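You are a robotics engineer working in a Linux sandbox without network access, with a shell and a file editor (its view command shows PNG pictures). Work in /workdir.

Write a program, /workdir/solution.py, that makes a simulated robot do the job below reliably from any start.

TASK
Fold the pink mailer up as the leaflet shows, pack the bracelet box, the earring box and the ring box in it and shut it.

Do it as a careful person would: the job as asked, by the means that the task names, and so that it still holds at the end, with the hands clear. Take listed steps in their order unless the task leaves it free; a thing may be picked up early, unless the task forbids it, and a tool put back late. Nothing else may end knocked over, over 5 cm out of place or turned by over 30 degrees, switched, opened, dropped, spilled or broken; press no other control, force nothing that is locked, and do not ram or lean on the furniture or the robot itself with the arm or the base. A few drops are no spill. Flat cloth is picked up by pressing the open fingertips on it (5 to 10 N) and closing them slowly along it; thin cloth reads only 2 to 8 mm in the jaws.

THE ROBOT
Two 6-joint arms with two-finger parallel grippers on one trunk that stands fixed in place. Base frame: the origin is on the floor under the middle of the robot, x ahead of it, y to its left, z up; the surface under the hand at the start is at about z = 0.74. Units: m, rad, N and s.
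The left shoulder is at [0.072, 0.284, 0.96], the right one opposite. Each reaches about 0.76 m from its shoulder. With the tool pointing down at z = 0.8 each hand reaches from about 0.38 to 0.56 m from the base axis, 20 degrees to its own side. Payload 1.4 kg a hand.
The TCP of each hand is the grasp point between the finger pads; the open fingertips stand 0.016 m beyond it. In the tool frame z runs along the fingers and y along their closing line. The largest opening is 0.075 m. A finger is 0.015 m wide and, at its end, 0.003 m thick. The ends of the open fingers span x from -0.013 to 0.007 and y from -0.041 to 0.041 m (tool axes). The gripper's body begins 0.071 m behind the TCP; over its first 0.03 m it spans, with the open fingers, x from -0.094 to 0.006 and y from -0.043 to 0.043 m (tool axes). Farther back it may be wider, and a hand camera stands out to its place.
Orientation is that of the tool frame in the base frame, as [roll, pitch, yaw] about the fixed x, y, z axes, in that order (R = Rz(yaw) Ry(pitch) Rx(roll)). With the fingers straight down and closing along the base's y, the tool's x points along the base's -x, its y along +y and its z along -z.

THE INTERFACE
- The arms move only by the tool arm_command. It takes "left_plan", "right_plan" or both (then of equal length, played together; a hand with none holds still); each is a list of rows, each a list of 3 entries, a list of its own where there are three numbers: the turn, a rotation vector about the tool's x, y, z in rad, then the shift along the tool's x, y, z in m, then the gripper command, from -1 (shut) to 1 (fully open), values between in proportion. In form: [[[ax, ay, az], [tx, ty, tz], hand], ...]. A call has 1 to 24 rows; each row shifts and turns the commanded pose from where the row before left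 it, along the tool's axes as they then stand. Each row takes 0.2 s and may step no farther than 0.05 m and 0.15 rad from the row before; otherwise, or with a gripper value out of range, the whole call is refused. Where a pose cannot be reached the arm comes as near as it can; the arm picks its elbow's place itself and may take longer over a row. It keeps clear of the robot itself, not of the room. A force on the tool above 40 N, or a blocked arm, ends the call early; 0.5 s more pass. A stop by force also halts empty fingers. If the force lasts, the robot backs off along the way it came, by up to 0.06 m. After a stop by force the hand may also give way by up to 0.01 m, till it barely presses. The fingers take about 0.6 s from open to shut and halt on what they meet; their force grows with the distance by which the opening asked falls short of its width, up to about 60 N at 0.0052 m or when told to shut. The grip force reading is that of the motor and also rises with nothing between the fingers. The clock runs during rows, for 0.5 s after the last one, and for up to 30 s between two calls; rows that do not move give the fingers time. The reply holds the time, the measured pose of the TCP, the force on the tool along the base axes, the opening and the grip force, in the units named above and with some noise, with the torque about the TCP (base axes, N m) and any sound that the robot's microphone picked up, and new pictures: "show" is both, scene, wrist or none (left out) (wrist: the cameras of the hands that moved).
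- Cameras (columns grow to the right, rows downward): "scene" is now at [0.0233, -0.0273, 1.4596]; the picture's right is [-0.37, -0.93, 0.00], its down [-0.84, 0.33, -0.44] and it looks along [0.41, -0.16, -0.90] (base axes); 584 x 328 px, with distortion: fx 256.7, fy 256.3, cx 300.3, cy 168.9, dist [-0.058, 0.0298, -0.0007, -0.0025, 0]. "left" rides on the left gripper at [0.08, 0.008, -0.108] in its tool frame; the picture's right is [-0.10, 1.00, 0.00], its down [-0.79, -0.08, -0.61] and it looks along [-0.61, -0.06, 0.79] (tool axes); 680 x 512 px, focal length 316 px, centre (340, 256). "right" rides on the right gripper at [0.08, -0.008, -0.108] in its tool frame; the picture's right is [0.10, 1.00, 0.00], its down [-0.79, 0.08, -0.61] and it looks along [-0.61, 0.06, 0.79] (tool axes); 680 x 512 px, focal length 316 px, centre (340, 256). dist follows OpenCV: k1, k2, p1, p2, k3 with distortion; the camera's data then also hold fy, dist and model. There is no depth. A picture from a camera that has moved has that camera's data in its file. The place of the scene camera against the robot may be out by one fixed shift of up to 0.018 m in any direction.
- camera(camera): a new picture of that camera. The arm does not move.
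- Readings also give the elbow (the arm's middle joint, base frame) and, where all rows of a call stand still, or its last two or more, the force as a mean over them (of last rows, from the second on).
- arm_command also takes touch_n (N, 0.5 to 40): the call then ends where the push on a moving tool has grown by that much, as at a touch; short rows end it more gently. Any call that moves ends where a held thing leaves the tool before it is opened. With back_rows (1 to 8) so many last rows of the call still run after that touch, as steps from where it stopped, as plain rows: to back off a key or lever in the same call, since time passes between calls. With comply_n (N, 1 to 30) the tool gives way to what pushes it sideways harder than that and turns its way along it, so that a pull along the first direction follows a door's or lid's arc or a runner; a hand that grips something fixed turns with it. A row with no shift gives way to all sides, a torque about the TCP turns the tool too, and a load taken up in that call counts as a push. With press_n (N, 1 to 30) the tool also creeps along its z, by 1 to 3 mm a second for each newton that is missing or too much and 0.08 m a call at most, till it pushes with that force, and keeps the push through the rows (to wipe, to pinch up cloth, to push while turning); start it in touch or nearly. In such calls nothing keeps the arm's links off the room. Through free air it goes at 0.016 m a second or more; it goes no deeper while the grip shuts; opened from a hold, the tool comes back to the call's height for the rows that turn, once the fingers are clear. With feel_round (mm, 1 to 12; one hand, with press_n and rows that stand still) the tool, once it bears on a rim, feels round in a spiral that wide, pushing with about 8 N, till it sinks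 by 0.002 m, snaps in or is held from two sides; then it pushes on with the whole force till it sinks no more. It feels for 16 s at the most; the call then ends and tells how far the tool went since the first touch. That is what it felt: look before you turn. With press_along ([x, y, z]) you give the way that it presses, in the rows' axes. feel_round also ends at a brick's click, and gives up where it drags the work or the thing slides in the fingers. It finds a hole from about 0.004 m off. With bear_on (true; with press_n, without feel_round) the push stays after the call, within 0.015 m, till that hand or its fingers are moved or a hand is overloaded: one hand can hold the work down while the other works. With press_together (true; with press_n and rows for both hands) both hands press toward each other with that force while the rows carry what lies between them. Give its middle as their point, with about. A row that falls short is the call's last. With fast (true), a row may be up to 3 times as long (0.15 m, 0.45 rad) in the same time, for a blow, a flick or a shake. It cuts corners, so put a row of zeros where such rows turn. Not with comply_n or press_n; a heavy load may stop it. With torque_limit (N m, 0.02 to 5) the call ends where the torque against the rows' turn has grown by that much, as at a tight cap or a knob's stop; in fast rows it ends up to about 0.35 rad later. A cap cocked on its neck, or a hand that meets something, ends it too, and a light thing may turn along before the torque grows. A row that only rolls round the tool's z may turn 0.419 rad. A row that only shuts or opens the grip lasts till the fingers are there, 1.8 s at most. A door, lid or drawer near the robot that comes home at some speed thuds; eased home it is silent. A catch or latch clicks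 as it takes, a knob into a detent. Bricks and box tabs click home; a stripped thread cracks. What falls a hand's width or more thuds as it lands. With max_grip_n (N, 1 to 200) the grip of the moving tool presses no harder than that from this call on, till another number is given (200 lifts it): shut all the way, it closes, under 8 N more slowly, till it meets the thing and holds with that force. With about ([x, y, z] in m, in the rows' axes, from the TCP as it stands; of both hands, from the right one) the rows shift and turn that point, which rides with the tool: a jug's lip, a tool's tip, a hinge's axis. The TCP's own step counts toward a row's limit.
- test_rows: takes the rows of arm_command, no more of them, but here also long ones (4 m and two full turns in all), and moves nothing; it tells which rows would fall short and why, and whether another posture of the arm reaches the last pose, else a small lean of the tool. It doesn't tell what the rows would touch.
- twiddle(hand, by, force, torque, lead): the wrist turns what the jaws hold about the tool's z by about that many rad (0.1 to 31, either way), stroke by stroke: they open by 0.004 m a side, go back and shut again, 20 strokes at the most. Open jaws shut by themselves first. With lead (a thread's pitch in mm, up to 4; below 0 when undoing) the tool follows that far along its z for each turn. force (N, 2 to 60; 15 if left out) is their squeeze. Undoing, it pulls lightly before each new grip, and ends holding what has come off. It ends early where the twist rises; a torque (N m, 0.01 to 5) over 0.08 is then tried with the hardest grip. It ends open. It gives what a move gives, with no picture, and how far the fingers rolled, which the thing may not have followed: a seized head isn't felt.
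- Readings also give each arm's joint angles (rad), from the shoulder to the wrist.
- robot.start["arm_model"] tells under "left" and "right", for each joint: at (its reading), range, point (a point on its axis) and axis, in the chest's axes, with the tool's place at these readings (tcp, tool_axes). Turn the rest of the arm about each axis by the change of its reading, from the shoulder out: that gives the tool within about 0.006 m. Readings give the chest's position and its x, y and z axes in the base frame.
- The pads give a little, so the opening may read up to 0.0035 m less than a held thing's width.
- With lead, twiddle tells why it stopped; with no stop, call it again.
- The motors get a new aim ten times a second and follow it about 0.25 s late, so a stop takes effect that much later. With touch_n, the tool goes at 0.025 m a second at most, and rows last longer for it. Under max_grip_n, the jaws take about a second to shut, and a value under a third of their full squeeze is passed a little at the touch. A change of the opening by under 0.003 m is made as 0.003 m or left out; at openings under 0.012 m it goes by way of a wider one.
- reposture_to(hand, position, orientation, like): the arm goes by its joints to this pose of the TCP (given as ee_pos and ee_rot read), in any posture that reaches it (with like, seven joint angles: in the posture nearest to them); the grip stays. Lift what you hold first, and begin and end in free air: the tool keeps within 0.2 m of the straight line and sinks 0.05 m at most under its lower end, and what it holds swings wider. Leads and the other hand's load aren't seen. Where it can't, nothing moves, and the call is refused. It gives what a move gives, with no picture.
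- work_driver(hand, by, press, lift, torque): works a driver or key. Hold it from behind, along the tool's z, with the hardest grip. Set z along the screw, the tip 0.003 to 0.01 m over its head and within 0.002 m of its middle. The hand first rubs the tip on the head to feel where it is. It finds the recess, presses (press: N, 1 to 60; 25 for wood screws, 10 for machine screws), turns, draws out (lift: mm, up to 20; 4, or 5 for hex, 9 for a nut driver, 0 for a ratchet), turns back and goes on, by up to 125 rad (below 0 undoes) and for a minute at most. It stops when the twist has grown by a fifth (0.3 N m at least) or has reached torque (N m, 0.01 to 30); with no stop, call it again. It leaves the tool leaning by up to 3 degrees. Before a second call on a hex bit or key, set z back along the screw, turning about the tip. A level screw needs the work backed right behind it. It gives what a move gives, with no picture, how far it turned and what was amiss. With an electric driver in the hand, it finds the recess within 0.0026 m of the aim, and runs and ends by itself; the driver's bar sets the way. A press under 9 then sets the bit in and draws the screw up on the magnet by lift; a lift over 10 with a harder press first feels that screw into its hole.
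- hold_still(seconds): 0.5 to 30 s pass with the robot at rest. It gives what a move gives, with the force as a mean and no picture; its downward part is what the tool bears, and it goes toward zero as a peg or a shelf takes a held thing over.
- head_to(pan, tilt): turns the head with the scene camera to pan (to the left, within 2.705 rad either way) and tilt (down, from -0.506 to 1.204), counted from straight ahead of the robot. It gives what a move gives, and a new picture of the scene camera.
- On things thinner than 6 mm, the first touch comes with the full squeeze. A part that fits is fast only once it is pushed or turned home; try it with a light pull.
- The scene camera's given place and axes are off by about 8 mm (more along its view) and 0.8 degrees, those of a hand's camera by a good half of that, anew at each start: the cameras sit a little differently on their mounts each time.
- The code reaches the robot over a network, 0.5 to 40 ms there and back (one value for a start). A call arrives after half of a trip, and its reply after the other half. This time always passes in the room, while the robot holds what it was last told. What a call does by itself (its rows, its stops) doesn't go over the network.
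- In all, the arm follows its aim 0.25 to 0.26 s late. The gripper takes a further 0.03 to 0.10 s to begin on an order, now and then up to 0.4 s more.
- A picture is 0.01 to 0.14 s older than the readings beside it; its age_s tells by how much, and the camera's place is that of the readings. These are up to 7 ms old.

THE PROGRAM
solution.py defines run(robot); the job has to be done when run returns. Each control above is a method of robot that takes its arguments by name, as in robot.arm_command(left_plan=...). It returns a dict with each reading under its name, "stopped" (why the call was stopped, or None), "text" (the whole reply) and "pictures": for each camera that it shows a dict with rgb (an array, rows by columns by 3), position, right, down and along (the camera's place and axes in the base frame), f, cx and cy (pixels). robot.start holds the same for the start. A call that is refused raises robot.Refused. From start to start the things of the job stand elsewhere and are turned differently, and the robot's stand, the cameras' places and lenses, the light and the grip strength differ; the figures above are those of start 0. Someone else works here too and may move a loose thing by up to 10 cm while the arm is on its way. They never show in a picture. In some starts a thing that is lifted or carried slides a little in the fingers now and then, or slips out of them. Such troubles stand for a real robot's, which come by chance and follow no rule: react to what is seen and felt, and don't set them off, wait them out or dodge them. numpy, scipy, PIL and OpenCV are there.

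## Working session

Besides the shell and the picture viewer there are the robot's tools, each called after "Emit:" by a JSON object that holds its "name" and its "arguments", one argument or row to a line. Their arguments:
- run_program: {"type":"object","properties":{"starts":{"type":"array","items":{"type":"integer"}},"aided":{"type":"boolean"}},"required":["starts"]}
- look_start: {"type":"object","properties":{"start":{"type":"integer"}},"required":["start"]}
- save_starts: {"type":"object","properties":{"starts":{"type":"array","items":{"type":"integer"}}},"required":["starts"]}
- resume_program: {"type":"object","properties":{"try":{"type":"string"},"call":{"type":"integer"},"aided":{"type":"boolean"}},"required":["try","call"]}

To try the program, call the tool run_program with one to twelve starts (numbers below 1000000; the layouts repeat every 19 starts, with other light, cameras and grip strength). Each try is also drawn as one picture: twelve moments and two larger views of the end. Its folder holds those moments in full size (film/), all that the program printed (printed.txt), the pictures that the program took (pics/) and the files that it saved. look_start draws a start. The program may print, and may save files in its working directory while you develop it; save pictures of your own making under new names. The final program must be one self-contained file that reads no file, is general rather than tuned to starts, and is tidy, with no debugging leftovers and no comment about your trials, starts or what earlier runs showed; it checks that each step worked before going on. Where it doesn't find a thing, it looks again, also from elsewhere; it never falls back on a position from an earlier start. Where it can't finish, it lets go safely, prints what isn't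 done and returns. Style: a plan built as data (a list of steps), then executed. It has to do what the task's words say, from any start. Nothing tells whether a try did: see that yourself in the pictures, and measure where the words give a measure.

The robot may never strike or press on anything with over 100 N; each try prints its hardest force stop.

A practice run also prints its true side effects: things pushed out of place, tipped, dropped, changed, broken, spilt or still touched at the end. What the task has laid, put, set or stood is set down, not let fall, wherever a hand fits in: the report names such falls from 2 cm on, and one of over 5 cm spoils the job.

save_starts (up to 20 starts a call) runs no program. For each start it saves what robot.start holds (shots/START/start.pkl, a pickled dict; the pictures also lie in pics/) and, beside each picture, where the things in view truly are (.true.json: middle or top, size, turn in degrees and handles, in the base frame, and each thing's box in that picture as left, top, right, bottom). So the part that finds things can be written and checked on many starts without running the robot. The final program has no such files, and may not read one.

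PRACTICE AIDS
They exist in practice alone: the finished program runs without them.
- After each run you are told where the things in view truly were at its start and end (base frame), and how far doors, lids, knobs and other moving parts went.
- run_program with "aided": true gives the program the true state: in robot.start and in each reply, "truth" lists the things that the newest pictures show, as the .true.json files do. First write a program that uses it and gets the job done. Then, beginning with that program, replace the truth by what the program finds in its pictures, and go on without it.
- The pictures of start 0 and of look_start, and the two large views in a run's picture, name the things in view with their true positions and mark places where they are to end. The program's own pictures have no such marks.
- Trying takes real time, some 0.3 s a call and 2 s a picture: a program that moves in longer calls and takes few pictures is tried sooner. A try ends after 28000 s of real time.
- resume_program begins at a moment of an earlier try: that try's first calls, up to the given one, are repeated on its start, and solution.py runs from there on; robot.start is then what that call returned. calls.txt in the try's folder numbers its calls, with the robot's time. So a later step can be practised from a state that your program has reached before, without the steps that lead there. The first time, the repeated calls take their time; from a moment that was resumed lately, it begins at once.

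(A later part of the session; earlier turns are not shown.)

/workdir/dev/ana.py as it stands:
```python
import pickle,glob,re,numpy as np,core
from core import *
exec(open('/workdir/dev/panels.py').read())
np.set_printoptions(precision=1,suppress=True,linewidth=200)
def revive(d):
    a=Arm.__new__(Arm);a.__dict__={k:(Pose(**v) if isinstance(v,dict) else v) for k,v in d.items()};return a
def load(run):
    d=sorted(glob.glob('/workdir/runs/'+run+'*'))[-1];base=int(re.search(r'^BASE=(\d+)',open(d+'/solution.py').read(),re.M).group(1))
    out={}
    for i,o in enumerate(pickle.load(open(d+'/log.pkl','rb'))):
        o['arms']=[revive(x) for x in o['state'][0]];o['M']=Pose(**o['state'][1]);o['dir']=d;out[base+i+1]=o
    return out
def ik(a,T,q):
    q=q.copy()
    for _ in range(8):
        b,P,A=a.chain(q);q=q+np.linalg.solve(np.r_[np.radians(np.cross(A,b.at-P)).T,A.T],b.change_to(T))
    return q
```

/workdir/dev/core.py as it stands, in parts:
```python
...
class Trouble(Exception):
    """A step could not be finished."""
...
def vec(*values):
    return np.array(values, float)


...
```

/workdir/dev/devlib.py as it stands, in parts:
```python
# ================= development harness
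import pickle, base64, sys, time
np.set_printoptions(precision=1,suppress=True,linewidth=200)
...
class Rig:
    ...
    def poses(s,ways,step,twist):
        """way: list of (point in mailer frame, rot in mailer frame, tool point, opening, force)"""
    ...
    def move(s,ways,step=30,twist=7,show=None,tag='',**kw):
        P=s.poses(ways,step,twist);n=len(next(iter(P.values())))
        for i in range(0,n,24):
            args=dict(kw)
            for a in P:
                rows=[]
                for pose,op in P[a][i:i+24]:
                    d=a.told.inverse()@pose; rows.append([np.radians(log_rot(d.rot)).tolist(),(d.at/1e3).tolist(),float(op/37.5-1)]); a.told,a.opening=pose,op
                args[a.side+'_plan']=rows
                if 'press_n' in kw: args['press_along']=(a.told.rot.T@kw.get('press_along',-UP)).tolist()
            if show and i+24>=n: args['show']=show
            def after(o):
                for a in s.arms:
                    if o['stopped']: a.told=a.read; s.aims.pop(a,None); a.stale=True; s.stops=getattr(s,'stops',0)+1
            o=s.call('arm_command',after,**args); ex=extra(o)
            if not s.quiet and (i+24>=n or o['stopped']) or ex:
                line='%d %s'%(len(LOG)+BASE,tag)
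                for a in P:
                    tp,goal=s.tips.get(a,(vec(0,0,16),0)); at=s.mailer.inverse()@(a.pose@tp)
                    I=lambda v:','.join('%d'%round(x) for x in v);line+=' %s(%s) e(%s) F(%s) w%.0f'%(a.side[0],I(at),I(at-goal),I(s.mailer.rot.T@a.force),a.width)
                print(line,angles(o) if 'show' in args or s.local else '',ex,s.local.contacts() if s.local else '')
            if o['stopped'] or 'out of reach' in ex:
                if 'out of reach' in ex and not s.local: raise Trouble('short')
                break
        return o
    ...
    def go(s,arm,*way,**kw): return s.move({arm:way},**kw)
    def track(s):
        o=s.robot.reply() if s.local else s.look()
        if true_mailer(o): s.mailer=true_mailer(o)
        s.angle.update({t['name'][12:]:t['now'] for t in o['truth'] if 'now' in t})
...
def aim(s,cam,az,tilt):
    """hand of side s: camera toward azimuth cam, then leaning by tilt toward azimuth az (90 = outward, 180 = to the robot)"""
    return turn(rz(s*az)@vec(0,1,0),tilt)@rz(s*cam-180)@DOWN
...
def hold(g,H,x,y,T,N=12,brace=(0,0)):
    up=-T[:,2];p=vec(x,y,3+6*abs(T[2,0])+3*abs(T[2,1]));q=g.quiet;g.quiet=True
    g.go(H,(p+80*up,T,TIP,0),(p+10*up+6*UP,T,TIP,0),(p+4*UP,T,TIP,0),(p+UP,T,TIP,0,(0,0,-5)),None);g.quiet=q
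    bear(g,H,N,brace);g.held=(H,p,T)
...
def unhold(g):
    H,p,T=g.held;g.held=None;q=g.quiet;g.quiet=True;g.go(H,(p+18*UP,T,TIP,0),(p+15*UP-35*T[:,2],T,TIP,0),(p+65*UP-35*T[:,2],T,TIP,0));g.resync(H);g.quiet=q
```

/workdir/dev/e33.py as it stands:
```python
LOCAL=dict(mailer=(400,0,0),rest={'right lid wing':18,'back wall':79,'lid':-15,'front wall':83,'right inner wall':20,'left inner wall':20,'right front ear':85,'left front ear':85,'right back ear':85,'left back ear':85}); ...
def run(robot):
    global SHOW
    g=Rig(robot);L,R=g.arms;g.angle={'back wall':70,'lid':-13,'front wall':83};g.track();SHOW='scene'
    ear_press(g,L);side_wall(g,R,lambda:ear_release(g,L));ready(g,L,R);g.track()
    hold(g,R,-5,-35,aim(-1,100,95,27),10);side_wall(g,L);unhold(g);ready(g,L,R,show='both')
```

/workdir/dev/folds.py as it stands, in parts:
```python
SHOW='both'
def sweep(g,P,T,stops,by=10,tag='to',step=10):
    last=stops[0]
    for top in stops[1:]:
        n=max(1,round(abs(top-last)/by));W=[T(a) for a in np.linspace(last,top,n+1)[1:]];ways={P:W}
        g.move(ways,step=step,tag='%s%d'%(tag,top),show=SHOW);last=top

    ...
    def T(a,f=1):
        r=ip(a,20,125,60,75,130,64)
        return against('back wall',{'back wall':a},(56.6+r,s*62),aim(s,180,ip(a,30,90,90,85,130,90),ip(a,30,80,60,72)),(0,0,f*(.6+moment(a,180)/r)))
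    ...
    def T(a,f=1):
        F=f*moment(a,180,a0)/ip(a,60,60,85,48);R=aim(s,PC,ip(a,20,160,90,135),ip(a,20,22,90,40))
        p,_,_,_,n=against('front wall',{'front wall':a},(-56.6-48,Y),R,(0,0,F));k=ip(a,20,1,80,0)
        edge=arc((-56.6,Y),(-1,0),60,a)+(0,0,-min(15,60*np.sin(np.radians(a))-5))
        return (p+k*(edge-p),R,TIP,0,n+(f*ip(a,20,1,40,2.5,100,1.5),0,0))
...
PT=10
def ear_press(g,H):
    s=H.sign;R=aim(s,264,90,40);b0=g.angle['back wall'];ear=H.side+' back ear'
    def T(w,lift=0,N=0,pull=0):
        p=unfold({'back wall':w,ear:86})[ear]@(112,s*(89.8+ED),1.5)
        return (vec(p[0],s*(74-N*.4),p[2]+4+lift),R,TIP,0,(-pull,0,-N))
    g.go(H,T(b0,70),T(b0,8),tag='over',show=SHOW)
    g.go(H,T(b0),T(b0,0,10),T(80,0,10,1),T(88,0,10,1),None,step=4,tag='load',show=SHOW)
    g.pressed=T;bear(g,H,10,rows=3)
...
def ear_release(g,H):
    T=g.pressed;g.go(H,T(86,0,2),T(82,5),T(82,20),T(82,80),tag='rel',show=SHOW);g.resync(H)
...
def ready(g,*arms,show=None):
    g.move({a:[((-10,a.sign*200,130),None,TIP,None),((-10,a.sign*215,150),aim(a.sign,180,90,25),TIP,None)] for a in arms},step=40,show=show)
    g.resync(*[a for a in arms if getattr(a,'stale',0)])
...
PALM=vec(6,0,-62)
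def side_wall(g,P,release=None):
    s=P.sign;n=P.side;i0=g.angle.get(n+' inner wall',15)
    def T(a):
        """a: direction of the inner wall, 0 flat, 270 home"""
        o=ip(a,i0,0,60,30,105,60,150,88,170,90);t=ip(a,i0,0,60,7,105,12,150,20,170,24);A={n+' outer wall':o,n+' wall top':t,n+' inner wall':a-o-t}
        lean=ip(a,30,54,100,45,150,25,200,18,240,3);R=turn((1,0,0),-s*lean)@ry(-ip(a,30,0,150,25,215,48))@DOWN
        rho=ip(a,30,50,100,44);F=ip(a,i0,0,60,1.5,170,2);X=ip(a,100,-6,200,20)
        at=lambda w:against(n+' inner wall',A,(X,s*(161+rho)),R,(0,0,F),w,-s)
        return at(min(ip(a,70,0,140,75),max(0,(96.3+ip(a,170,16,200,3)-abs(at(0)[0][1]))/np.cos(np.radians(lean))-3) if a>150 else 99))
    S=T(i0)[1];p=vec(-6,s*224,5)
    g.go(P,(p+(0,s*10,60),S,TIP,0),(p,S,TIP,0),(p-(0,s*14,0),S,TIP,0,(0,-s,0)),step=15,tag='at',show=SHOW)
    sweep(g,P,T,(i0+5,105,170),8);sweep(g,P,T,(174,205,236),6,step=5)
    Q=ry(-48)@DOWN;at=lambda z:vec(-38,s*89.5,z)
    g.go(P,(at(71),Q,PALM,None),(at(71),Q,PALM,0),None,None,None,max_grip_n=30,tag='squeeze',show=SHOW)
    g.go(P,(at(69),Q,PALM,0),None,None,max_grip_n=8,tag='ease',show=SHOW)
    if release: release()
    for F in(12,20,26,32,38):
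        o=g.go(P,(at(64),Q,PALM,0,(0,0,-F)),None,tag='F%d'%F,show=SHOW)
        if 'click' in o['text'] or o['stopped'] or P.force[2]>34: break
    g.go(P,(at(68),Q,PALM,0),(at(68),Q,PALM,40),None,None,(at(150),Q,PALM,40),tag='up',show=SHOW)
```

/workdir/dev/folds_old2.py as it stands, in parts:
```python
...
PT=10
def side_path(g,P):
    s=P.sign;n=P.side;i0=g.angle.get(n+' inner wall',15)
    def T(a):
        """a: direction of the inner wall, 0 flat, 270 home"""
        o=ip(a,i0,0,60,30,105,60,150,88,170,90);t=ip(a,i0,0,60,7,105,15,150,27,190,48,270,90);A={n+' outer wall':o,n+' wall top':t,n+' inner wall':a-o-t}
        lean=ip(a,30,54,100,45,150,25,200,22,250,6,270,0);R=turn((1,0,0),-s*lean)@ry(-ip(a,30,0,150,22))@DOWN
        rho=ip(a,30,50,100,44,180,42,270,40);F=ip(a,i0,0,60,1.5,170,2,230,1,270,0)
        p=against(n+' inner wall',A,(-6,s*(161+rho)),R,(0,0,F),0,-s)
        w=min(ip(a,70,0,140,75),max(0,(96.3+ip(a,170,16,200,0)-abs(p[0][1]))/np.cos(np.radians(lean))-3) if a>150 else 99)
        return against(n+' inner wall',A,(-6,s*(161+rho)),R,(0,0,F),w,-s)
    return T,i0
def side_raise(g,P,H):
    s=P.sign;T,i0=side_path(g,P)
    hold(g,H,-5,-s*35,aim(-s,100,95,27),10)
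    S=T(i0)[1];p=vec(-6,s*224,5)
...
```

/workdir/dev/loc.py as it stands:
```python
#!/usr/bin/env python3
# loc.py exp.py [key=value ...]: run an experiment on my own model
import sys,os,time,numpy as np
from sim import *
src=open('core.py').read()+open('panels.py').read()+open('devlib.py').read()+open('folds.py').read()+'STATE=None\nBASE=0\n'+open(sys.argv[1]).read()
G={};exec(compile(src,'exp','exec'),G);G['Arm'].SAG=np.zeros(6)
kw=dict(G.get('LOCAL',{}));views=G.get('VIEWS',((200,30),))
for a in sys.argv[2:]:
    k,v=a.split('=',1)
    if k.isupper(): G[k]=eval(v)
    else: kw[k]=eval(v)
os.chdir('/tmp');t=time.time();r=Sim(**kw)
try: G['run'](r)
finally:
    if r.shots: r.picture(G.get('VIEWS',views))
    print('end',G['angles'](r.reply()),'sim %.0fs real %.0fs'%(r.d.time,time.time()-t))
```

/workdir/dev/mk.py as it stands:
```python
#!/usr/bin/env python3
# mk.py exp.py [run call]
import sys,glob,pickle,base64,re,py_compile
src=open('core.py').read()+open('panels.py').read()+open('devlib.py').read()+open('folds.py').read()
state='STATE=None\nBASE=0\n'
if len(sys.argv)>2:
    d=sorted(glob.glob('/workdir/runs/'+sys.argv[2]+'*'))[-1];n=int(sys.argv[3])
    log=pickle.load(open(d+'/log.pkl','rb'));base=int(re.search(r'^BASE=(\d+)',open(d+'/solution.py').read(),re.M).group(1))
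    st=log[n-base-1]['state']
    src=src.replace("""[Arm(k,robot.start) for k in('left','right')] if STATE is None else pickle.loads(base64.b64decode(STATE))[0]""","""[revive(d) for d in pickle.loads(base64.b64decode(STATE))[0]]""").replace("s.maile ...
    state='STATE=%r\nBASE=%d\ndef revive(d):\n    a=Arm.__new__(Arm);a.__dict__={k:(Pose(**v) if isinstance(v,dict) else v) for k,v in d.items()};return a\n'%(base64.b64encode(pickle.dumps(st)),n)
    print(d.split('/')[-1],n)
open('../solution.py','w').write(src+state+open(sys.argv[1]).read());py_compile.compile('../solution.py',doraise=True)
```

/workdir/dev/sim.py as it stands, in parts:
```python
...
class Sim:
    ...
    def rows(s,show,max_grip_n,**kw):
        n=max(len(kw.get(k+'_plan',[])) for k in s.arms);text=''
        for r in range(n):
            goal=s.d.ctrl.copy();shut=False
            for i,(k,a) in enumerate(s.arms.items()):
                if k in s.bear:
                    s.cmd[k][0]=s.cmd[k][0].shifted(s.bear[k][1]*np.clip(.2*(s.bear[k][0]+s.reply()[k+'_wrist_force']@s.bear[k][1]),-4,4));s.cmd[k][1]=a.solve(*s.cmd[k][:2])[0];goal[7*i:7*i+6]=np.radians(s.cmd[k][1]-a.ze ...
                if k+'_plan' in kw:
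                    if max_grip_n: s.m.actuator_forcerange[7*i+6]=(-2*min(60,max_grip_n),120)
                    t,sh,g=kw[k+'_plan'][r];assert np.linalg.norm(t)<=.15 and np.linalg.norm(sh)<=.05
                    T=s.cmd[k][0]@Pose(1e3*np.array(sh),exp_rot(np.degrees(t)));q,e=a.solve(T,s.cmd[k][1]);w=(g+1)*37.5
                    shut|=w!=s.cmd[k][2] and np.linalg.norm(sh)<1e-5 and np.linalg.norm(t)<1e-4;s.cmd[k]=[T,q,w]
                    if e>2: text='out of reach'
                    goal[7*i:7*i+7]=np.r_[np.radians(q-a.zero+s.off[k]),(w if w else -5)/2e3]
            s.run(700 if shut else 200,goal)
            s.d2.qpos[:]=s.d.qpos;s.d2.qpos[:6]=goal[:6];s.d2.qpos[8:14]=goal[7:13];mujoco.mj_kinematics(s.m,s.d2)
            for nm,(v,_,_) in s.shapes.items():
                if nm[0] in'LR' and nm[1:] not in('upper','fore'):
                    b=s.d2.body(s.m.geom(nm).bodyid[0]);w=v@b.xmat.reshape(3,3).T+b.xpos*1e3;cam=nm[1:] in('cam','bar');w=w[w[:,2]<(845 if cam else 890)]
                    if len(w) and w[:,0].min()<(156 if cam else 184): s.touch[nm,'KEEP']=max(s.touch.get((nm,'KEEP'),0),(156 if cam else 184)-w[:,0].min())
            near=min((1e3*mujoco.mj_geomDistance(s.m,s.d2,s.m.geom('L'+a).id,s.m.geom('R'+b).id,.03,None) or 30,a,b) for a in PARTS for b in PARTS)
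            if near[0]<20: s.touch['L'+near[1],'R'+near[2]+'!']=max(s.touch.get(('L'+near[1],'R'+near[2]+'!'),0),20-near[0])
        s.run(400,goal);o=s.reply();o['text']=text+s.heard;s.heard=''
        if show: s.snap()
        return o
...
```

View /tmp/a.png

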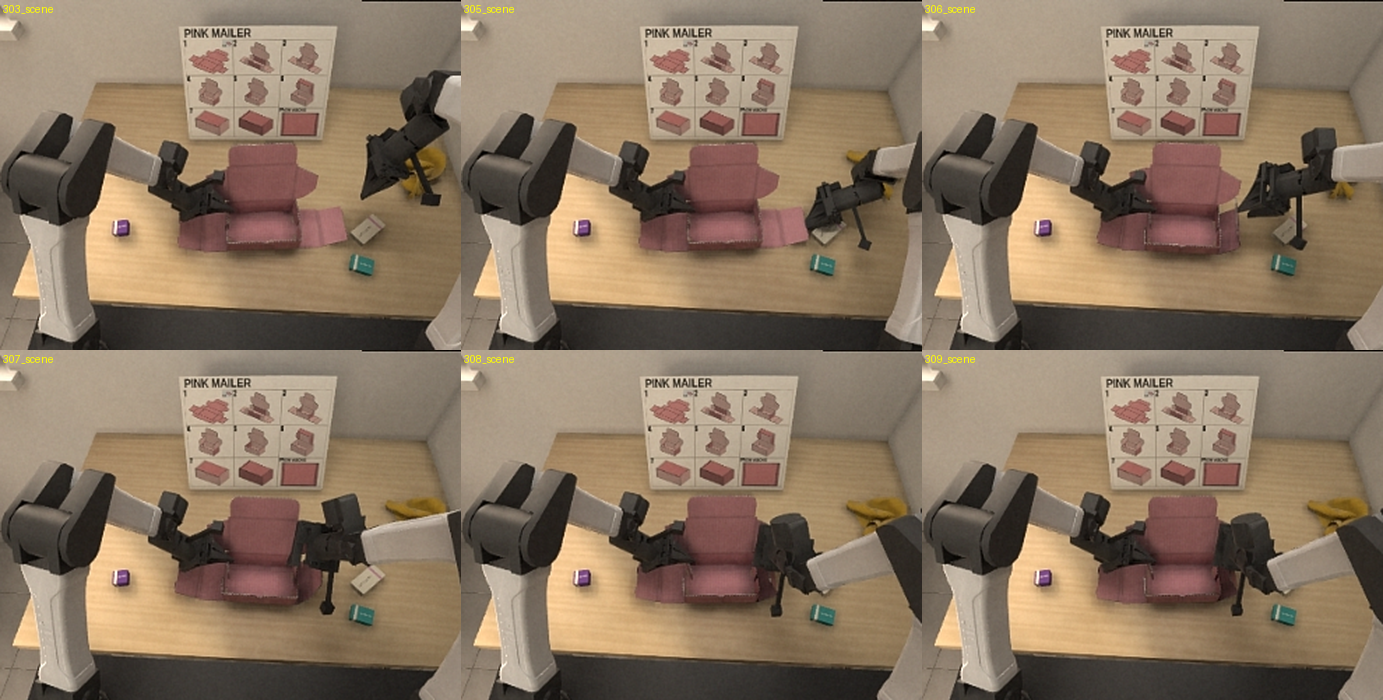

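```bash
cd /workdir/dev; python3 - <<'E'
s=open('devlib.py').read()
s=s.replace("""        for i in range(0,n,24):
            args=dict(kw)""","""        nxt=0
        while nxt<n:
            i=nxt;nxt=i+24;args=dict(kw)""")
s=s.replace("""            if o['stopped'] or 'out of reach' in ex:""","""            if o['stopped'] and 'held thing left' in ex and not kw.get('carrying'):
                nxt=min(n-1,i+int(re.search(r'in row (\\d+)',ex).group(1))-1);s.aims.update(aims);s.stops_=getattr(s,'stops_',0)+1
                if s.stops_<40: continue
            if o['stopped'] or 'out of reach' in ex:""")
s=s.replace("P=s.poses(ways,step,twist);n=","P=s.poses(ways,step,twist);aims={a:s.aims[a] for a in ways};n=").replace("import pickle, base64","import re, pickle, base64")
open('devlib.py','w').write(s)
s=open('folds.py').read()
s=s.replace("def side_wall(g,P,release=None):","def side_path(g,P):").replace("""    S=T(i0)[1];p=vec(-6,s*224,5)""","""    return T,i0
def side_raise(g,P,H):
    s=P.sign;T,i0=side_path(g,P);hold(g,H,-5,-s*35,aim(-s,100,95,27),10)
    S=T(i0)[1];p=vec(-6,s*224,5)""").replace("""sweep(g,P,T,(i0+5,105,170),8);sweep(""","""sweep(g,P,T,(i0+5,105,170),8)
def side_close(g,P,release=None):
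    s=P.sign;T,_=side_path(g,P);sweep(""")
open('folds.py','w').write(s)
s=open('e33.py').read()
s=s[:s.index("    ear_press")]+"""    side_raise(g,R,L);unhold(g);ear_press(g,L);side_close(g,R,lambda:ear_release(g,L));ready(g,L,R);g.track()
    side_raise(g,L,R);side_close(g,L);unhold(g);ready(g,L,R,show='both')
"""
open('e33.py','w').write(s)
E
./loc.py e33.py | grep -E 'click|end|rror'| ./flt 150; ./mk.py e33.py 051_start13 245
```

```text
23 F38 r(-35,-90,64) e(3,-1,0) F(3,0,34) w10 Lbe=82 Lfe=85 Li=20 Rbe=89 Rfe=89 Ri=95 Ro=90 Rt=85 Rw=18 b=81 f=83 M405,-0,740 -1 t0 heard: click, click
38 F32 l(-36,90,64) e(2,1,0) F(3,0,29) w10 Lbe=90 Lfe=90 Li=95 Lo=90 Lt=85 Rbe=89 Rfe=89 Ri=96 Ro=90 Rt=84 Rw=18 b=81 f=82 M404,-1,740 -1 t0 heard: cl
end Lbe=89 Lfe=89 Li=96 Lo=90 Lt=84 Rbe=89 Rfe=89 Ri=96 Ro=90 Rt=84 Rw=18 b=81 f=82 M403,-1,740 -0 t0 sim 89s real 28s
051_start13 245
```

Emit:
{"name": "resume_program", "arguments": {
  "try": "051_start13",
  "call": 245,
  "aided": true
}}

```text
start 13: the program ran to its end; ended at 595 s after 45 calls; force stops 2, the hardest at 48 N; side effects: none; picture: runs/059_start13/film.png
truly, at the start (base frame, m): pink mailer middle [0.421, 0.005, 0.741], turned -97.0 degrees; bracelet box middle [0.419, -0.299, 0.749], turned 132.0 degrees; pink mailer inside top [0.425, 0.005, 0.743], turned -97.0 degrees; earring box middle [0.318, -0.262, 0.749], turned -94.0 degrees; ring box middle [0.395, 0.36, 0.75], turned -80.0 degrees; pink mailer left front ear middle [0.35, 0.129, 0.741], turned to -0.0 degrees (shut 90.0, open 0.0); pink mailer right wall top middle [0.403, -0.152, 0.741], turned to 0.0 degrees (shut 90.0, open 0.0); pink mailer right inner wall middle [0.399, -0.185, 0.741], turned to 0.0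 degrees (shut 90.0, open 0.0); pink mailer right outer wall middle [0.407, -0.118, 0.741], turned to -0.0 degrees (shut 90.0, open 0.0); pink mailer right front ear middle [0.323, -0.099, 0.741], turned to -0.0 degrees (shut 90.0, open 0.0); pink mailer front wall middle [0.335, 0.015, 0.741], turned to 0.0 degrees (shut 90.0, open 0.0); pink mailer left outer wall middle [0.436, 0.128, 0.741], turned to -0.0 degrees (shut 90.0, open 0.0); pink mailer left wall top middle [0.44, 0.162, 0.741], turned to 0.0 degrees (shut 90.0, open 0.0); pink mailer right back ear middle [0.493, -0.119, 0.741], turned to 0.0 degrees (shut 90.0, open 0.0); pink mailer left inner wall middle [0.444, 0.195, 0.741], turned to 0.0 degrees (shut 90.0, open 0.0); pink mailer left back ear middle [0.52, 0.109, 0.741], turned to 0.0 degrees (shut 90.0, open 0.0)
truly, at the end (base frame, m): pink mailer middle [0.412, -0.201, 0.741], turned -95.0 degrees; bracelet box middle [0.424, -0.351, 0.749], turned 150.0 degrees; pink mailer inside top [0.416, -0.202, 0.743], turned -95.0 degrees; earring box middle [0.318, -0.271, 0.749], turned -106.0 degrees; ring box middle [0.395, 0.36, 0.75], turned -80.0 degrees; pink mailer right inner wall middle [0.402, -0.305, 0.808], turned to 70.3 degrees (shut 90.0, open 0.0); pink mailer right lid wing middle [0.505, -0.314, 0.848], turned to 15.8 degrees (shut 90.0, open 0.0); pink mailer lid middle [0.52, -0.211, 0.844], turned to -16.3 degrees (shut 90.0, open 0.0); pink mailer right wall top middle [0.4, -0.332, 0.793], turned to 34.0 degrees (shut 90.0, open 0.0); pink mailer right back ear middle [0.446, -0.297, 0.777], turned to 84.0 degrees (shut 90.0, open 0.0); pink mailer right front ear middle [0.365, -0.289, 0.775], turned to 84.6 degrees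 (shut 90.0, open 0.0); pink mailer right outer wall middle [0.402, -0.313, 0.766], turned to 51.5 degrees (shut 90.0, open 0.0); pink mailer tuck flap middle [0.567, -0.216, 0.911], turned to -0.9 degrees (shut 90.0, open 0.0); pink mailer back wall middle [0.479, -0.207, 0.771], turned to 71.1 degrees (shut 90.0, open 0.0); pink mailer front wall middle [0.35, -0.195, 0.771], turned to 77.4 degrees (shut 90.0, open 0.0); pink mailer left lid wing middle [0.531, -0.108, 0.844], turned to -1.3 degrees (shut 90.0, open 0.0)
truly, parts that move: pink mailer left front ear turns from 90 (shut) to 0 (open) degrees: -0 at the start, -0 to 85.3 on the way, 49.3 at the end; pink mailer right wall top turns from 90 (shut) to 0 (open) degrees: 0 at the start, 0 to 61.1 on the way, 34 at the end; pink mailer right inner wall turns from 90 (shut) to 0 (open) degrees: 0 at the start, 0 to 129 on the way, 70.3 at the end; pink mailer right outer wall turns from 90 (shut) to 0 (open) degrees: -0 at the start, -0 to 91.9 on the way, 51.5 at the end; pink mailer right front ear turns from 90 (shut) to 0 (open) degrees: -0 at the start, -0 to 103.9 on the way, 84.6 at the end; pink mailer front wall turns from 90 (shut) to 0 (open) degrees: 0 at the start, 0 to 83.1 on the way, 77.4 at the end; pink mailer left outer wall turns from 90 (shut) to 0 (open) degrees: -0 at the start, -0 to 32.8 on the way, 13.2 at the end; pink mailer left wall top turns from 90 (shut) to 0 (open) degrees: 0 at the start, 0 to 10.5 on the way, 0.9 at the end
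 e(0,-1,-3) F(4,3,-1) w40 Lbe=85 Rbe=89 Rfe=89 Ri=98 Ro=86 Rt=41 Rw=13 b=82 f=83 lid=-17 M414,-43,786 6 t16  
270  l(-11,215,150) e(-1,0,0) F(6,-1,0) w0 r(-9,-216,150) e(1,-1,0) F(-6,1,-1) w40   
271 look Lfe=85 Li=19 Rbe=85 Rfe=86 Ri=71 Ro=52 Rt=34 Rw=13 M408,-47,741 6 t0
272  r(-9,-41,52) e(-4,-6,45) F(1,1,-2) w0  stopped in row 16 (right hand): the force on the tool passed its limit at 43 N (the readings are from after the stop); the command 
273 hold r(-20,-49,25) e(-15,-14,18) F(1,1,2) w0   
274 at l(-7,209,6) e(-1,-1,1) F(2,1,0) w0 Lfe=85 Li=19 Rbe=85 Rfe=86 Ri=81 Ro=33 Rt=35 b=79 f=82 M407,-50,741 5 t0  
275 to105 l(-7,118,104) e(-3,0,0) F(5,1,-3) w38 Lbe=85 Lfe=85 Li=40 Lo=33 Lt=10 Rbe=84 Rfe=85 Ri=70 Ro=42 b=75 f=82 M413,-78,749 6 t5  
276 to170 l(6,53,75) e(-6,5,-6) F(1,0,1) w67 Lbe=84 Lfe=82 Li=27 Lo=27 Lt=4 Rfe=85 Ri=74 b=72 f=82 lid=-16 M429,-177,742 4 t0  
277 to205 l(16,59,47) e(-4,11,-8) F(-2,4,2) w50 Lbe=84 Lfe=53 Li=21 Lo=12 Rbe=84 Rfe=85 b=71 f=81 lid=-16 M422,-196,742 -1 t0  
278 to236 l(18,70,30) e(-2,8,-5) F(-2,4,2) w34 Lbe=84 Lfe=56 Li=18 Lo=11 Rbe=84 Rfe=85 b=71 f=80 lid=-16 M420,-196,741 -2 t0  
279 squeeze l(-38,89,72) e(0,0,1) F(0,3,2) w0 Lbe=84 Lfe=58 Li=18 Lo=11 Rbe=84 Rfe=85 b=71 f=79 lid=-16 M415,-196,741 -4 t0  
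280 ease l(-38,90,70) e(0,0,1) F(-1,1,3) w0 Lbe=84 Lfe=58 Li=18 Lo=11 Rbe=84 Rfe=85 b=71 f=79 lid=-16 M415,-196,741 -4 t0  
281 F12 l(-47,100,54) e(-9,11,-10) F(0,0,8) w0 Lbe=84 Lfe=58 Li=18 Lo=11 Rbe=84 Rfe=85 b=71 f=79 lid=-16 M415,-196,741 -5 t0  
282 F20 l(-49,101,52) e(-11,11,-12) F(-4,0,15) w0 Lbe=84 Lfe=58 Li=18 Lo=11 Rbe=84 Rfe=85 b=71 f=79 lid=-16 M415,-196,741 -5 t0  
283 F26 l(-50,102,49) e(-12,13,-15) F(-6,0,23) w0 Lbe=84 Lfe=58 Li=18 Lo=11 Rbe=84 Rfe=85 b=71 f=79 lid=-16 M415,-196,741 -5 t0  
284 F32 l(-53,105,45) e(-15,16,-19) F(-5,-3,25) w0 Lbe=84 Lfe=59 Li=18 Lo=12 Rbe=84 Rfe=85 b=71 f=79 lid=-16 M415,-196,741 -5 t0  
285 F38 l(-54,106,43) e(-16,17,-21) F(-6,-2,32) w0 Lbe=84 Lfe=59 Li=18 Lo=12 Rbe=84 Rfe=85 b=71 f=79 lid=-16 M415,-196,741 -5 t0  
286 up l(-38,89,148) e(0,-1,-2) F(1,1,-4) w40 Lbe=84 Lfe=52 Li=20 Lo=13 Rbe=84 Rfe=85 b=71 f=78 lid=-16 M413,-202,741 -5 t0  
287  r(-24,-52,5) e(-17,-1,-97) F(5,1,4) w0  stopped in row 3 (right hand): the force on the tool passed its limit at 48 N (the readings are from after the stop); the commande 
289  l(-8,216,150) e(2,1,0) F(-5,1,-1) w40 r(-10,-215,150) e(0,0,0) F(-5,1,-1) w0 Rbe=84 Rfe=85 Ri=70 Ro=52 Rt=34 Rw=16 b=71 f=77 lid=-16 M412,-201,741 -5 t0
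```

```bash
cd /workdir/dev; head -22 ../runs/059_start13/printed.txt | sed 's/L[bf]e=85 //g; s/Li=20 //; s/Rw=1. //' | cut -c1-250
```

```text
246 look Rbe=85 Rfe=86 Ri=20 M411,-18,742 5 t0
248 hold l(-10,39,3) e(-5,4,-4) F(0,2,13) w0   
249 at r(-8,-209,5) e(-2,1,0) F(-3,2,1) w0 Rfe=86 Ri=20 b=69 f=83 M411,-18,741 5 t0  
250 to105 r(-6,-116,104) e(-1,2,0) F(5,-3,-1) w38 Rbe=85 Rfe=86 Ri=40 Ro=57 Rt=10 b=69 f=83 M411,-18,741 5 t0  
251 to170 r(6,-49,77) e(-7,-1,-4) F(-1,-2,4) w67 Rbe=96 Rfe=104 Ri=60 Ro=92 Rt=21 b=69 f=82 M411,-18,741 5 t0  
255 over l(53,75,74) e(0,1,0) F(-3,0,3) w0 Rbe=94 Rfe=98 Ri=61 Ro=91 Rt=20 b=69 lid=-16 M412,-17,741 6 t0  
256 load l(26,73,54) e(-8,3,-7) F(-2,1,9) w0 Lbe=89 Rbe=90 Rfe=90 Ri=62 Ro=90 Rt=20 Rw=8 b=91 M412,-17,741 6 t0  
257 hold l(26,73,54) e(-8,3,-8) F(1,1,13) w0   
258 to205 r(17,-51,53) e(-3,-3,-2) F(1,0,2) w50 Lbe=89 Rbe=90 Rfe=90 Ri=99 Ro=90 Rt=19 Rw=6 b=92 M412,-17,741 6 t0  
259 to236 r(20,-64,35) e(0,-3,0) F(-3,-1,3) w35 Lbe=89 Rbe=90 Rfe=90 Ri=129 Ro=90 Rt=19 Rw=6 b=92 M412,-17,741 6 t0  
260 squeeze r(-36,-89,73) e(2,0,2) F(0,-1,4) w10 Lbe=90 Rbe=90 Rfe=90 Ri=125 Ro=91 Rt=52 Rw=8 b=92 M412,-17,741 6 t0  
261 ease r(-36,-89,72) e(2,0,3) F(-4,-1,10) w8 Lbe=90 Rbe=90 Rfe=90 Ri=122 Ro=90 Rt=57 Rw=9 b=92 M412,-17,741 6 t0  
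262 rel l(37,74,140) e(-2,0,-4) F(0,-1,-3) w0 Rbe=90 Rfe=90 Ri=121 Ro=90 Rt=59 b=91 f=83 lid=-17 M414,-17,742 5 t0  
264 F12 r(-37,-90,66) e(1,0,2) F(-8,-1,22) w8 Rbe=90 Rfe=90 Ri=120 Ro=90 Rt=60 b=91 f=83 lid=-17 M416,-17,742 5 t1  
265 F20 r(-38,-90,64) e(0,-1,0) F(-8,0,23) w8 Rbe=90 Rfe=90 Ri=119 Ro=90 Rt=60 b=91 f=83 lid=-17 M416,-17,743 5 t1  
266 F26 r(-41,-92,59) e(-3,-3,-5) F(-4,1,23) w8 Rbe=90 Rfe=90 Ri=119 Ro=90 Rt=60 b=91 f=83 lid=-17 M416,-17,743 5 t1  
267 F32 r(-43,-93,57) e(-5,-3,-7) F(-3,1,30) w8 Rbe=90 Rfe=90 Ri=119 Ro=90 Rt=61 b=91 f=83 lid=-17 M416,-17,743 5 t1  
268 F38 r(-44,-93,56) e(-6,-3,-8) F(2,2,28) w8 Rbe=90 Rfe=90 Ri=119 Ro=90 Rt=61 b=91 f=83 lid=-17 M416,-17,745 5 t2  
269 up r(-38,-90,147) e(0,-1,-3) F(4,3,-1) w40 Rbe=89 Rfe=89 Ri=98 Ro=86 Rt=41 b=82 f=83 lid=-17 M414,-43,786 6 t16  
270  l(-11,215,150) e(-1,0,0) F(6,-1,0) w0 r(-9,-216,150) e(1,-1,0) F(-6,1,-1) w40   
271 look Li=19 Rbe=85 Rfe=86 Ri=71 Ro=52 Rt=34 M408,-47,741 6 t0
272  r(-9,-41,52) e(-4,-6,45) F(1,1,-2) w0  stopped in row 16 (right hand): the force on the tool passed its limit at 43 N (the readings are from after the stop); the command 
```

```bash
cd /workdir/dev; python3 - <<'E'
from ana import *
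L=load('059')
for n in range(259,270):
    o=L[n];print(n,o['right_width'],o['right_grip_force'],o['right_torque'])
E
```

```text
259 0.0351 0.1 [0.09, 0.07, 0.0]
260 0.0096 26.1 [-0.01, 0.06, 0.11]
261 0.0084 26.3 [-0.13, 0.07, 0.07]
262 0.0084 25.7 [-0.1, 0.2, 0.05]
263 0.0084 25.6 [-0.08, 0.17, 0.07]
264 0.0084 26.4 [-0.09, 0.11, 0.09]
265 0.0084 26.4 [-0.1, -0.09, 0.07]
266 0.0084 26.3 [-0.06, -0.09, 0.07]
267 0.0084 27.2 [-0.08, -0.09, 0.2]
268 0.0084 26.7 [-0.05, -0.02, 0.17]
269 0.0396 0.7 [-0.03, 0.04, -0.05]
```

```bash
cd /workdir/dev; python3 - <<'E'
s=open('folds.py').read()
i=s.index("    g.go(P,(at(69),Q,PALM,0),None,None,max_grip_n=8")
s=s[:i]+'''    for attempt in range(3):
        g.go(P,(at(71),Q,PALM,15),None,(at(67),Q,PALM,15),None,tag='fork',show=SHOW)
        g.go(P,(at(67),Q,PALM,0),None,None,None,max_grip_n=9,tag='close',show=SHOW)
        if release and not attempt: release()
        for F in(14,22,28,34,40):
            o=g.go(P,(at(64),Q,PALM,0,(0,0,-F)),None,tag='F%d'%F,show=SHOW)
            if 'click' in o['text'] or o['stopped'] or P.force[2]>34: break
        g.go(P,(at(69),Q,PALM,0))
        if 'click' in o['text']: break
    g.go(P,(at(69),Q,PALM,50),None,None,(at(150),Q,PALM,50),tag='up',show=SHOW)
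    if 'click' not in o['text']: raise Trouble('no click')
'''
open('folds.py','w').write(s)
s=open('sim.py').read()
s=s.replace("if max_grip_n: s.m.actuator_forcerange[7*i+6]=(-2*min(60,max_grip_n),120)","if max_grip_n and (s.cmd[k][2]>0 or 2*max_grip_n>-s.m.actuator_forcerange[7*i+6,0]): s.m.actuator_forcerange[7*i+6]=(-2*min(60,max_grip_n),120)")
open('sim.py','w').write(s)
E
./loc.py e33.py | grep -E 'click|end|rror'| ./flt 150; ./mk.py e33.py 051_start13 245
```

```text
23 F34 r(-35,-90,64) e(3,0,0) F(3,1,30) w10 Lbe=82 Lfe=85 Li=20 Rbe=89 Rfe=89 Ri=95 Ro=90 Rt=85 Rw=18 b=86 f=83 M404,0,740 -1 t0 heard: click, click R
40 F34 l(-36,90,64) e(2,1,0) F(3,0,31) w10 Lbe=90 Lfe=90 Li=95 Lo=90 Lt=85 Rbe=89 Rfe=89 Ri=96 Ro=90 Rt=84 Rw=18 b=81 f=82 M402,-2,740 -0 t0 heard: cl
end Lbe=89 Lfe=89 Li=96 Lo=90 Lt=84 Rbe=89 Rfe=89 Ri=96 Ro=90 Rt=84 Rw=18 b=81 f=82 M401,-1,740 1 t0 sim 91s real 25s
051_start13 245
```

Emit:
{"name": "resume_program", "arguments": {
  "try": "051_start13",
  "call": 245,
  "aided": true
}}

```text
start 13: the program crashed; ended at 558 s after 32 calls; force stops 1, the hardest at 43 N; side effects: none; picture: runs/060_start13/film.png
truly, at the start (base frame, m): pink mailer middle [0.421, 0.005, 0.741], turned -97.0 degrees; bracelet box middle [0.419, -0.299, 0.749], turned 132.0 degrees; pink mailer inside top [0.425, 0.005, 0.743], turned -97.0 degrees; earring box middle [0.318, -0.262, 0.749], turned -94.0 degrees; ring box middle [0.395, 0.36, 0.75], turned -80.0 degrees; pink mailer left front ear middle [0.35, 0.129, 0.741], turned to -0.0 degrees (shut 90.0, open 0.0); pink mailer right wall top middle [0.403, -0.152, 0.741], turned to 0.0 degrees (shut 90.0, open 0.0); pink mailer right inner wall middle [0.399, -0.185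, 0.741], turned to 0.0 degrees (shut 90.0, open 0.0); pink mailer right outer wall middle [0.407, -0.118, 0.741], turned to -0.0 degrees (shut 90.0, open 0.0); pink mailer right front ear middle [0.323, -0.099, 0.741], turned to -0.0 degrees (shut 90.0, open 0.0); pink mailer front wall middle [0.335, 0.015, 0.741], turned to 0.0 degrees (shut 90.0, open 0.0); pink mailer left outer wall middle [0.436, 0.128, 0.741], turned to -0.0 degrees (shut 90.0, open 0.0); pink mailer left wall top middle [0.44, 0.162, 0.741], turned to 0.0 degrees (shut 90.0, open 0.0); pink mailer right back ear middle [0.493, -0.119, 0.741], turned to 0.0 degrees (shut 90.0, open 0.0); pink mailer left inner wall middle [0.444, 0.195, 0.741], turned to 0.0 degrees (shut 90.0, open 0.0); pink mailer left back ear middle [0.52, 0.109, 0.741], turned to 0.0 degrees (shut 90.0, open 0.0)
truly, at the end (base frame, m): pink mailer middle [0.41, -0.02, 0.741], turned -85.0 degrees; bracelet box middle [0.419, -0.299, 0.749], turned 132.0 degrees; pink mailer inside top [0.414, -0.019, 0.743], turned -85.0 degrees; earring box middle [0.318, -0.271, 0.749], turned -106.0 degrees; ring box middle [0.395, 0.36, 0.75], turned -80.0 degrees; pink mailer right outer wall middle [0.419, -0.113, 0.772], turned to 89.5 degrees (shut 90.0, open 0.0); pink mailer right inner wall middle [0.418, -0.106, 0.773], turned to 93.5 degrees (shut 90.0, open 0.0); pink mailer right back ear middle [0.451, -0.107, 0.772], turned to 89.5 degrees (shut 90.0, open 0.0); pink mailer right wall top middle [0.418, -0.11, 0.803], turned to 85.8 degrees (shut 90.0, open 0.0); pink mailer right front ear middle [0.386, -0.113, 0.772], turned to 89.5 degrees (shut 90.0, open 0.0); pink mailer left lid wing middle [0.477, 0.091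, 0.855], turned to -1.4 degrees (shut 90.0, open 0.0); pink mailer back wall middle [0.467, -0.014, 0.772], turned to 87.7 degrees (shut 90.0, open 0.0); pink mailer lid middle [0.486, -0.013, 0.854], turned to -16.6 degrees (shut 90.0, open 0.0); pink mailer right lid wing middle [0.491, -0.117, 0.857], turned to 13.1 degrees (shut 90.0, open 0.0); pink mailer front wall middle [0.352, -0.025, 0.772], turned to 87.7 degrees (shut 90.0, open 0.0); pink mailer tuck flap middle [0.513, -0.01, 0.932], turned to -1.0 degrees (shut 90.0, open 0.0)
truly, parts that move: pink mailer left front ear turns from 90 (shut) to 0 (open) degrees: -0 at the start, -0 to 85.3 on the way, 85.2 at the end; pink mailer right wall top turns from 90 (shut) to 0 (open) degrees: 0 at the start, 0 to 87.1 on the way, 85.8 at the end; pink mailer right inner wall turns from 90 (shut) to 0 (open) degrees: 0 at the start, 0 to 127 on the way, 93.5 at the end; pink mailer right outer wall turns from 90 (shut) to 0 (open) degrees: -0 at the start, -0 to 92 on the way, 89.5 at the end; pink mailer right front ear turns from 90 (shut) to 0 (open) degrees: -0 at the start, -0 to 104.8 on the way, 89.5 at the end; pink mailer front wall turns from 90 (shut) to 0 (open) degrees: 0 at the start, 0 to 87.7 on the way, 87.7 at the end; pink mailer left outer wall turns from 90 (shut) to 0 (open) degrees: -0 at the start, -0 to 0.1 on the way, 0.1 at the end; pink mailer left wall top turns from 90 (shut) to 0 (open) degrees: 0 at the start, 0 to 1 on the way, 0.9 at the end
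f=83 lid=-17 M414,-17,744 5 t2  
268 F34 r(-45,-93,55) e(-7,-3,-9) F(5,1,29) w8 Lbe=85 Rbe=90 Rfe=90 Ri=119 Ro=90 Rt=61 Rw=13 b=91 f=83 lid=-17 M414,-17,745 5 t2  
269 F40 r(-35,-88,65) e(3,1,1) F(-1,-2,11) w8 Lbe=85 Rbe=90 Rfe=90 Ri=118 Ro=90 Rt=61 Rw=13 b=91 f=83 lid=-17 M420,-14,750 5 t5 stopped in row 2 (right hand): the force on the tool passed its limit at 43 N (the readings are from after the stop); the commande 
270  r(-35,-87,68) e(3,2,-1) F(1,-1,3) w8   
271 fork r(-41,-91,64) e(-3,-1,-3) F(-3,-2,12) w15 Lbe=85 Rbe=90 Rfe=90 Ri=113 Ro=90 Rt=60 Rw=13 b=83 f=83 lid=-17 M411,-22,742 5 t0  
272 close r(-41,-91,64) e(-3,-1,-3) F(1,0,9) w9 Lbe=85 Rbe=90 Rfe=90 Ri=114 Ro=90 Rt=65 Rw=13 b=83 f=83 lid=-17 M410,-21,741 5 t0  
273 F14 r(-45,-93,59) e(-7,-3,-5) F(0,1,26) w9 Lbe=85 Rbe=90 Rfe=90 Ri=105 Ro=90 Rt=76 Rw=13 b=83 f=83 lid=-17 M409,-20,742 6 t0  
274 F22 r(-48,-93,55) e(-10,-3,-9) F(2,0,26) w9 Lbe=85 Rbe=90 Rfe=90 Ri=101 Ro=90 Rt=80 Rw=13 b=83 f=83 lid=-17 M409,-20,743 6 t1  
275 F28 r(-49,-94,53) e(-11,-5,-11) F(5,1,27) w9 Lbe=85 Rbe=90 Rfe=90 Ri=96 Ro=90 Rt=85 Rw=13 b=86 f=87 lid=-17 M409,-21,744 6 t2 heard: click, click 
276  r(-40,-91,64) e(-2,-1,-5) F(5,1,1) w9   
277 up r(-39,-90,65) e(-1,0,-85) F(0,0,1) w49 Rbe=90 Rfe=90 Ri=94 Ro=90 Rt=86 Rw=13 b=88 f=88 lid=-17 M410,-20,741 5 t0 right hand out of reach, approached as far as the arm can: row 1 (row 1: the arm can't take that pose from this posture; short by  
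Traceback (most recent call last):
  File "solution.py", line 680, in run
    side_raise(g,R,L);unhold(g);ear_press(g,L);side_close(g,R,lambda:ear_release(g,L));ready(g,L,R);g.track()
                                               ~~~~~~~~~~^^^^^^^^^^^^^^^^^^^^^^^^^^^^^
  File "solution.py", line 670, in side_close
    g.go(P,(at(69),Q,PALM,50),None,None,(at(150),Q,PALM,50),tag='up',show=SHOW)
    ~~~~^^^^^^^^^^^^^^^^^^^^^^^^^^^^^^^^^^^^^^^^^^^^^^^^^^^^^^^^^^^^^^^^^^^^^^^
  File "solution.py", line 430, in go
    def go(s,arm,*way,**kw): return s.move({arm:way},**kw)
                                    ~~~~~~^^^^^^^^^^^^^^^^
  File "solution.py", line 423, in move
    if 'out of reach' in ex and not s.local: raise Trouble('short')
                                             ^^^^^^^^^^^^^^^^^^^^^^
<run_path>.Trouble: short
```

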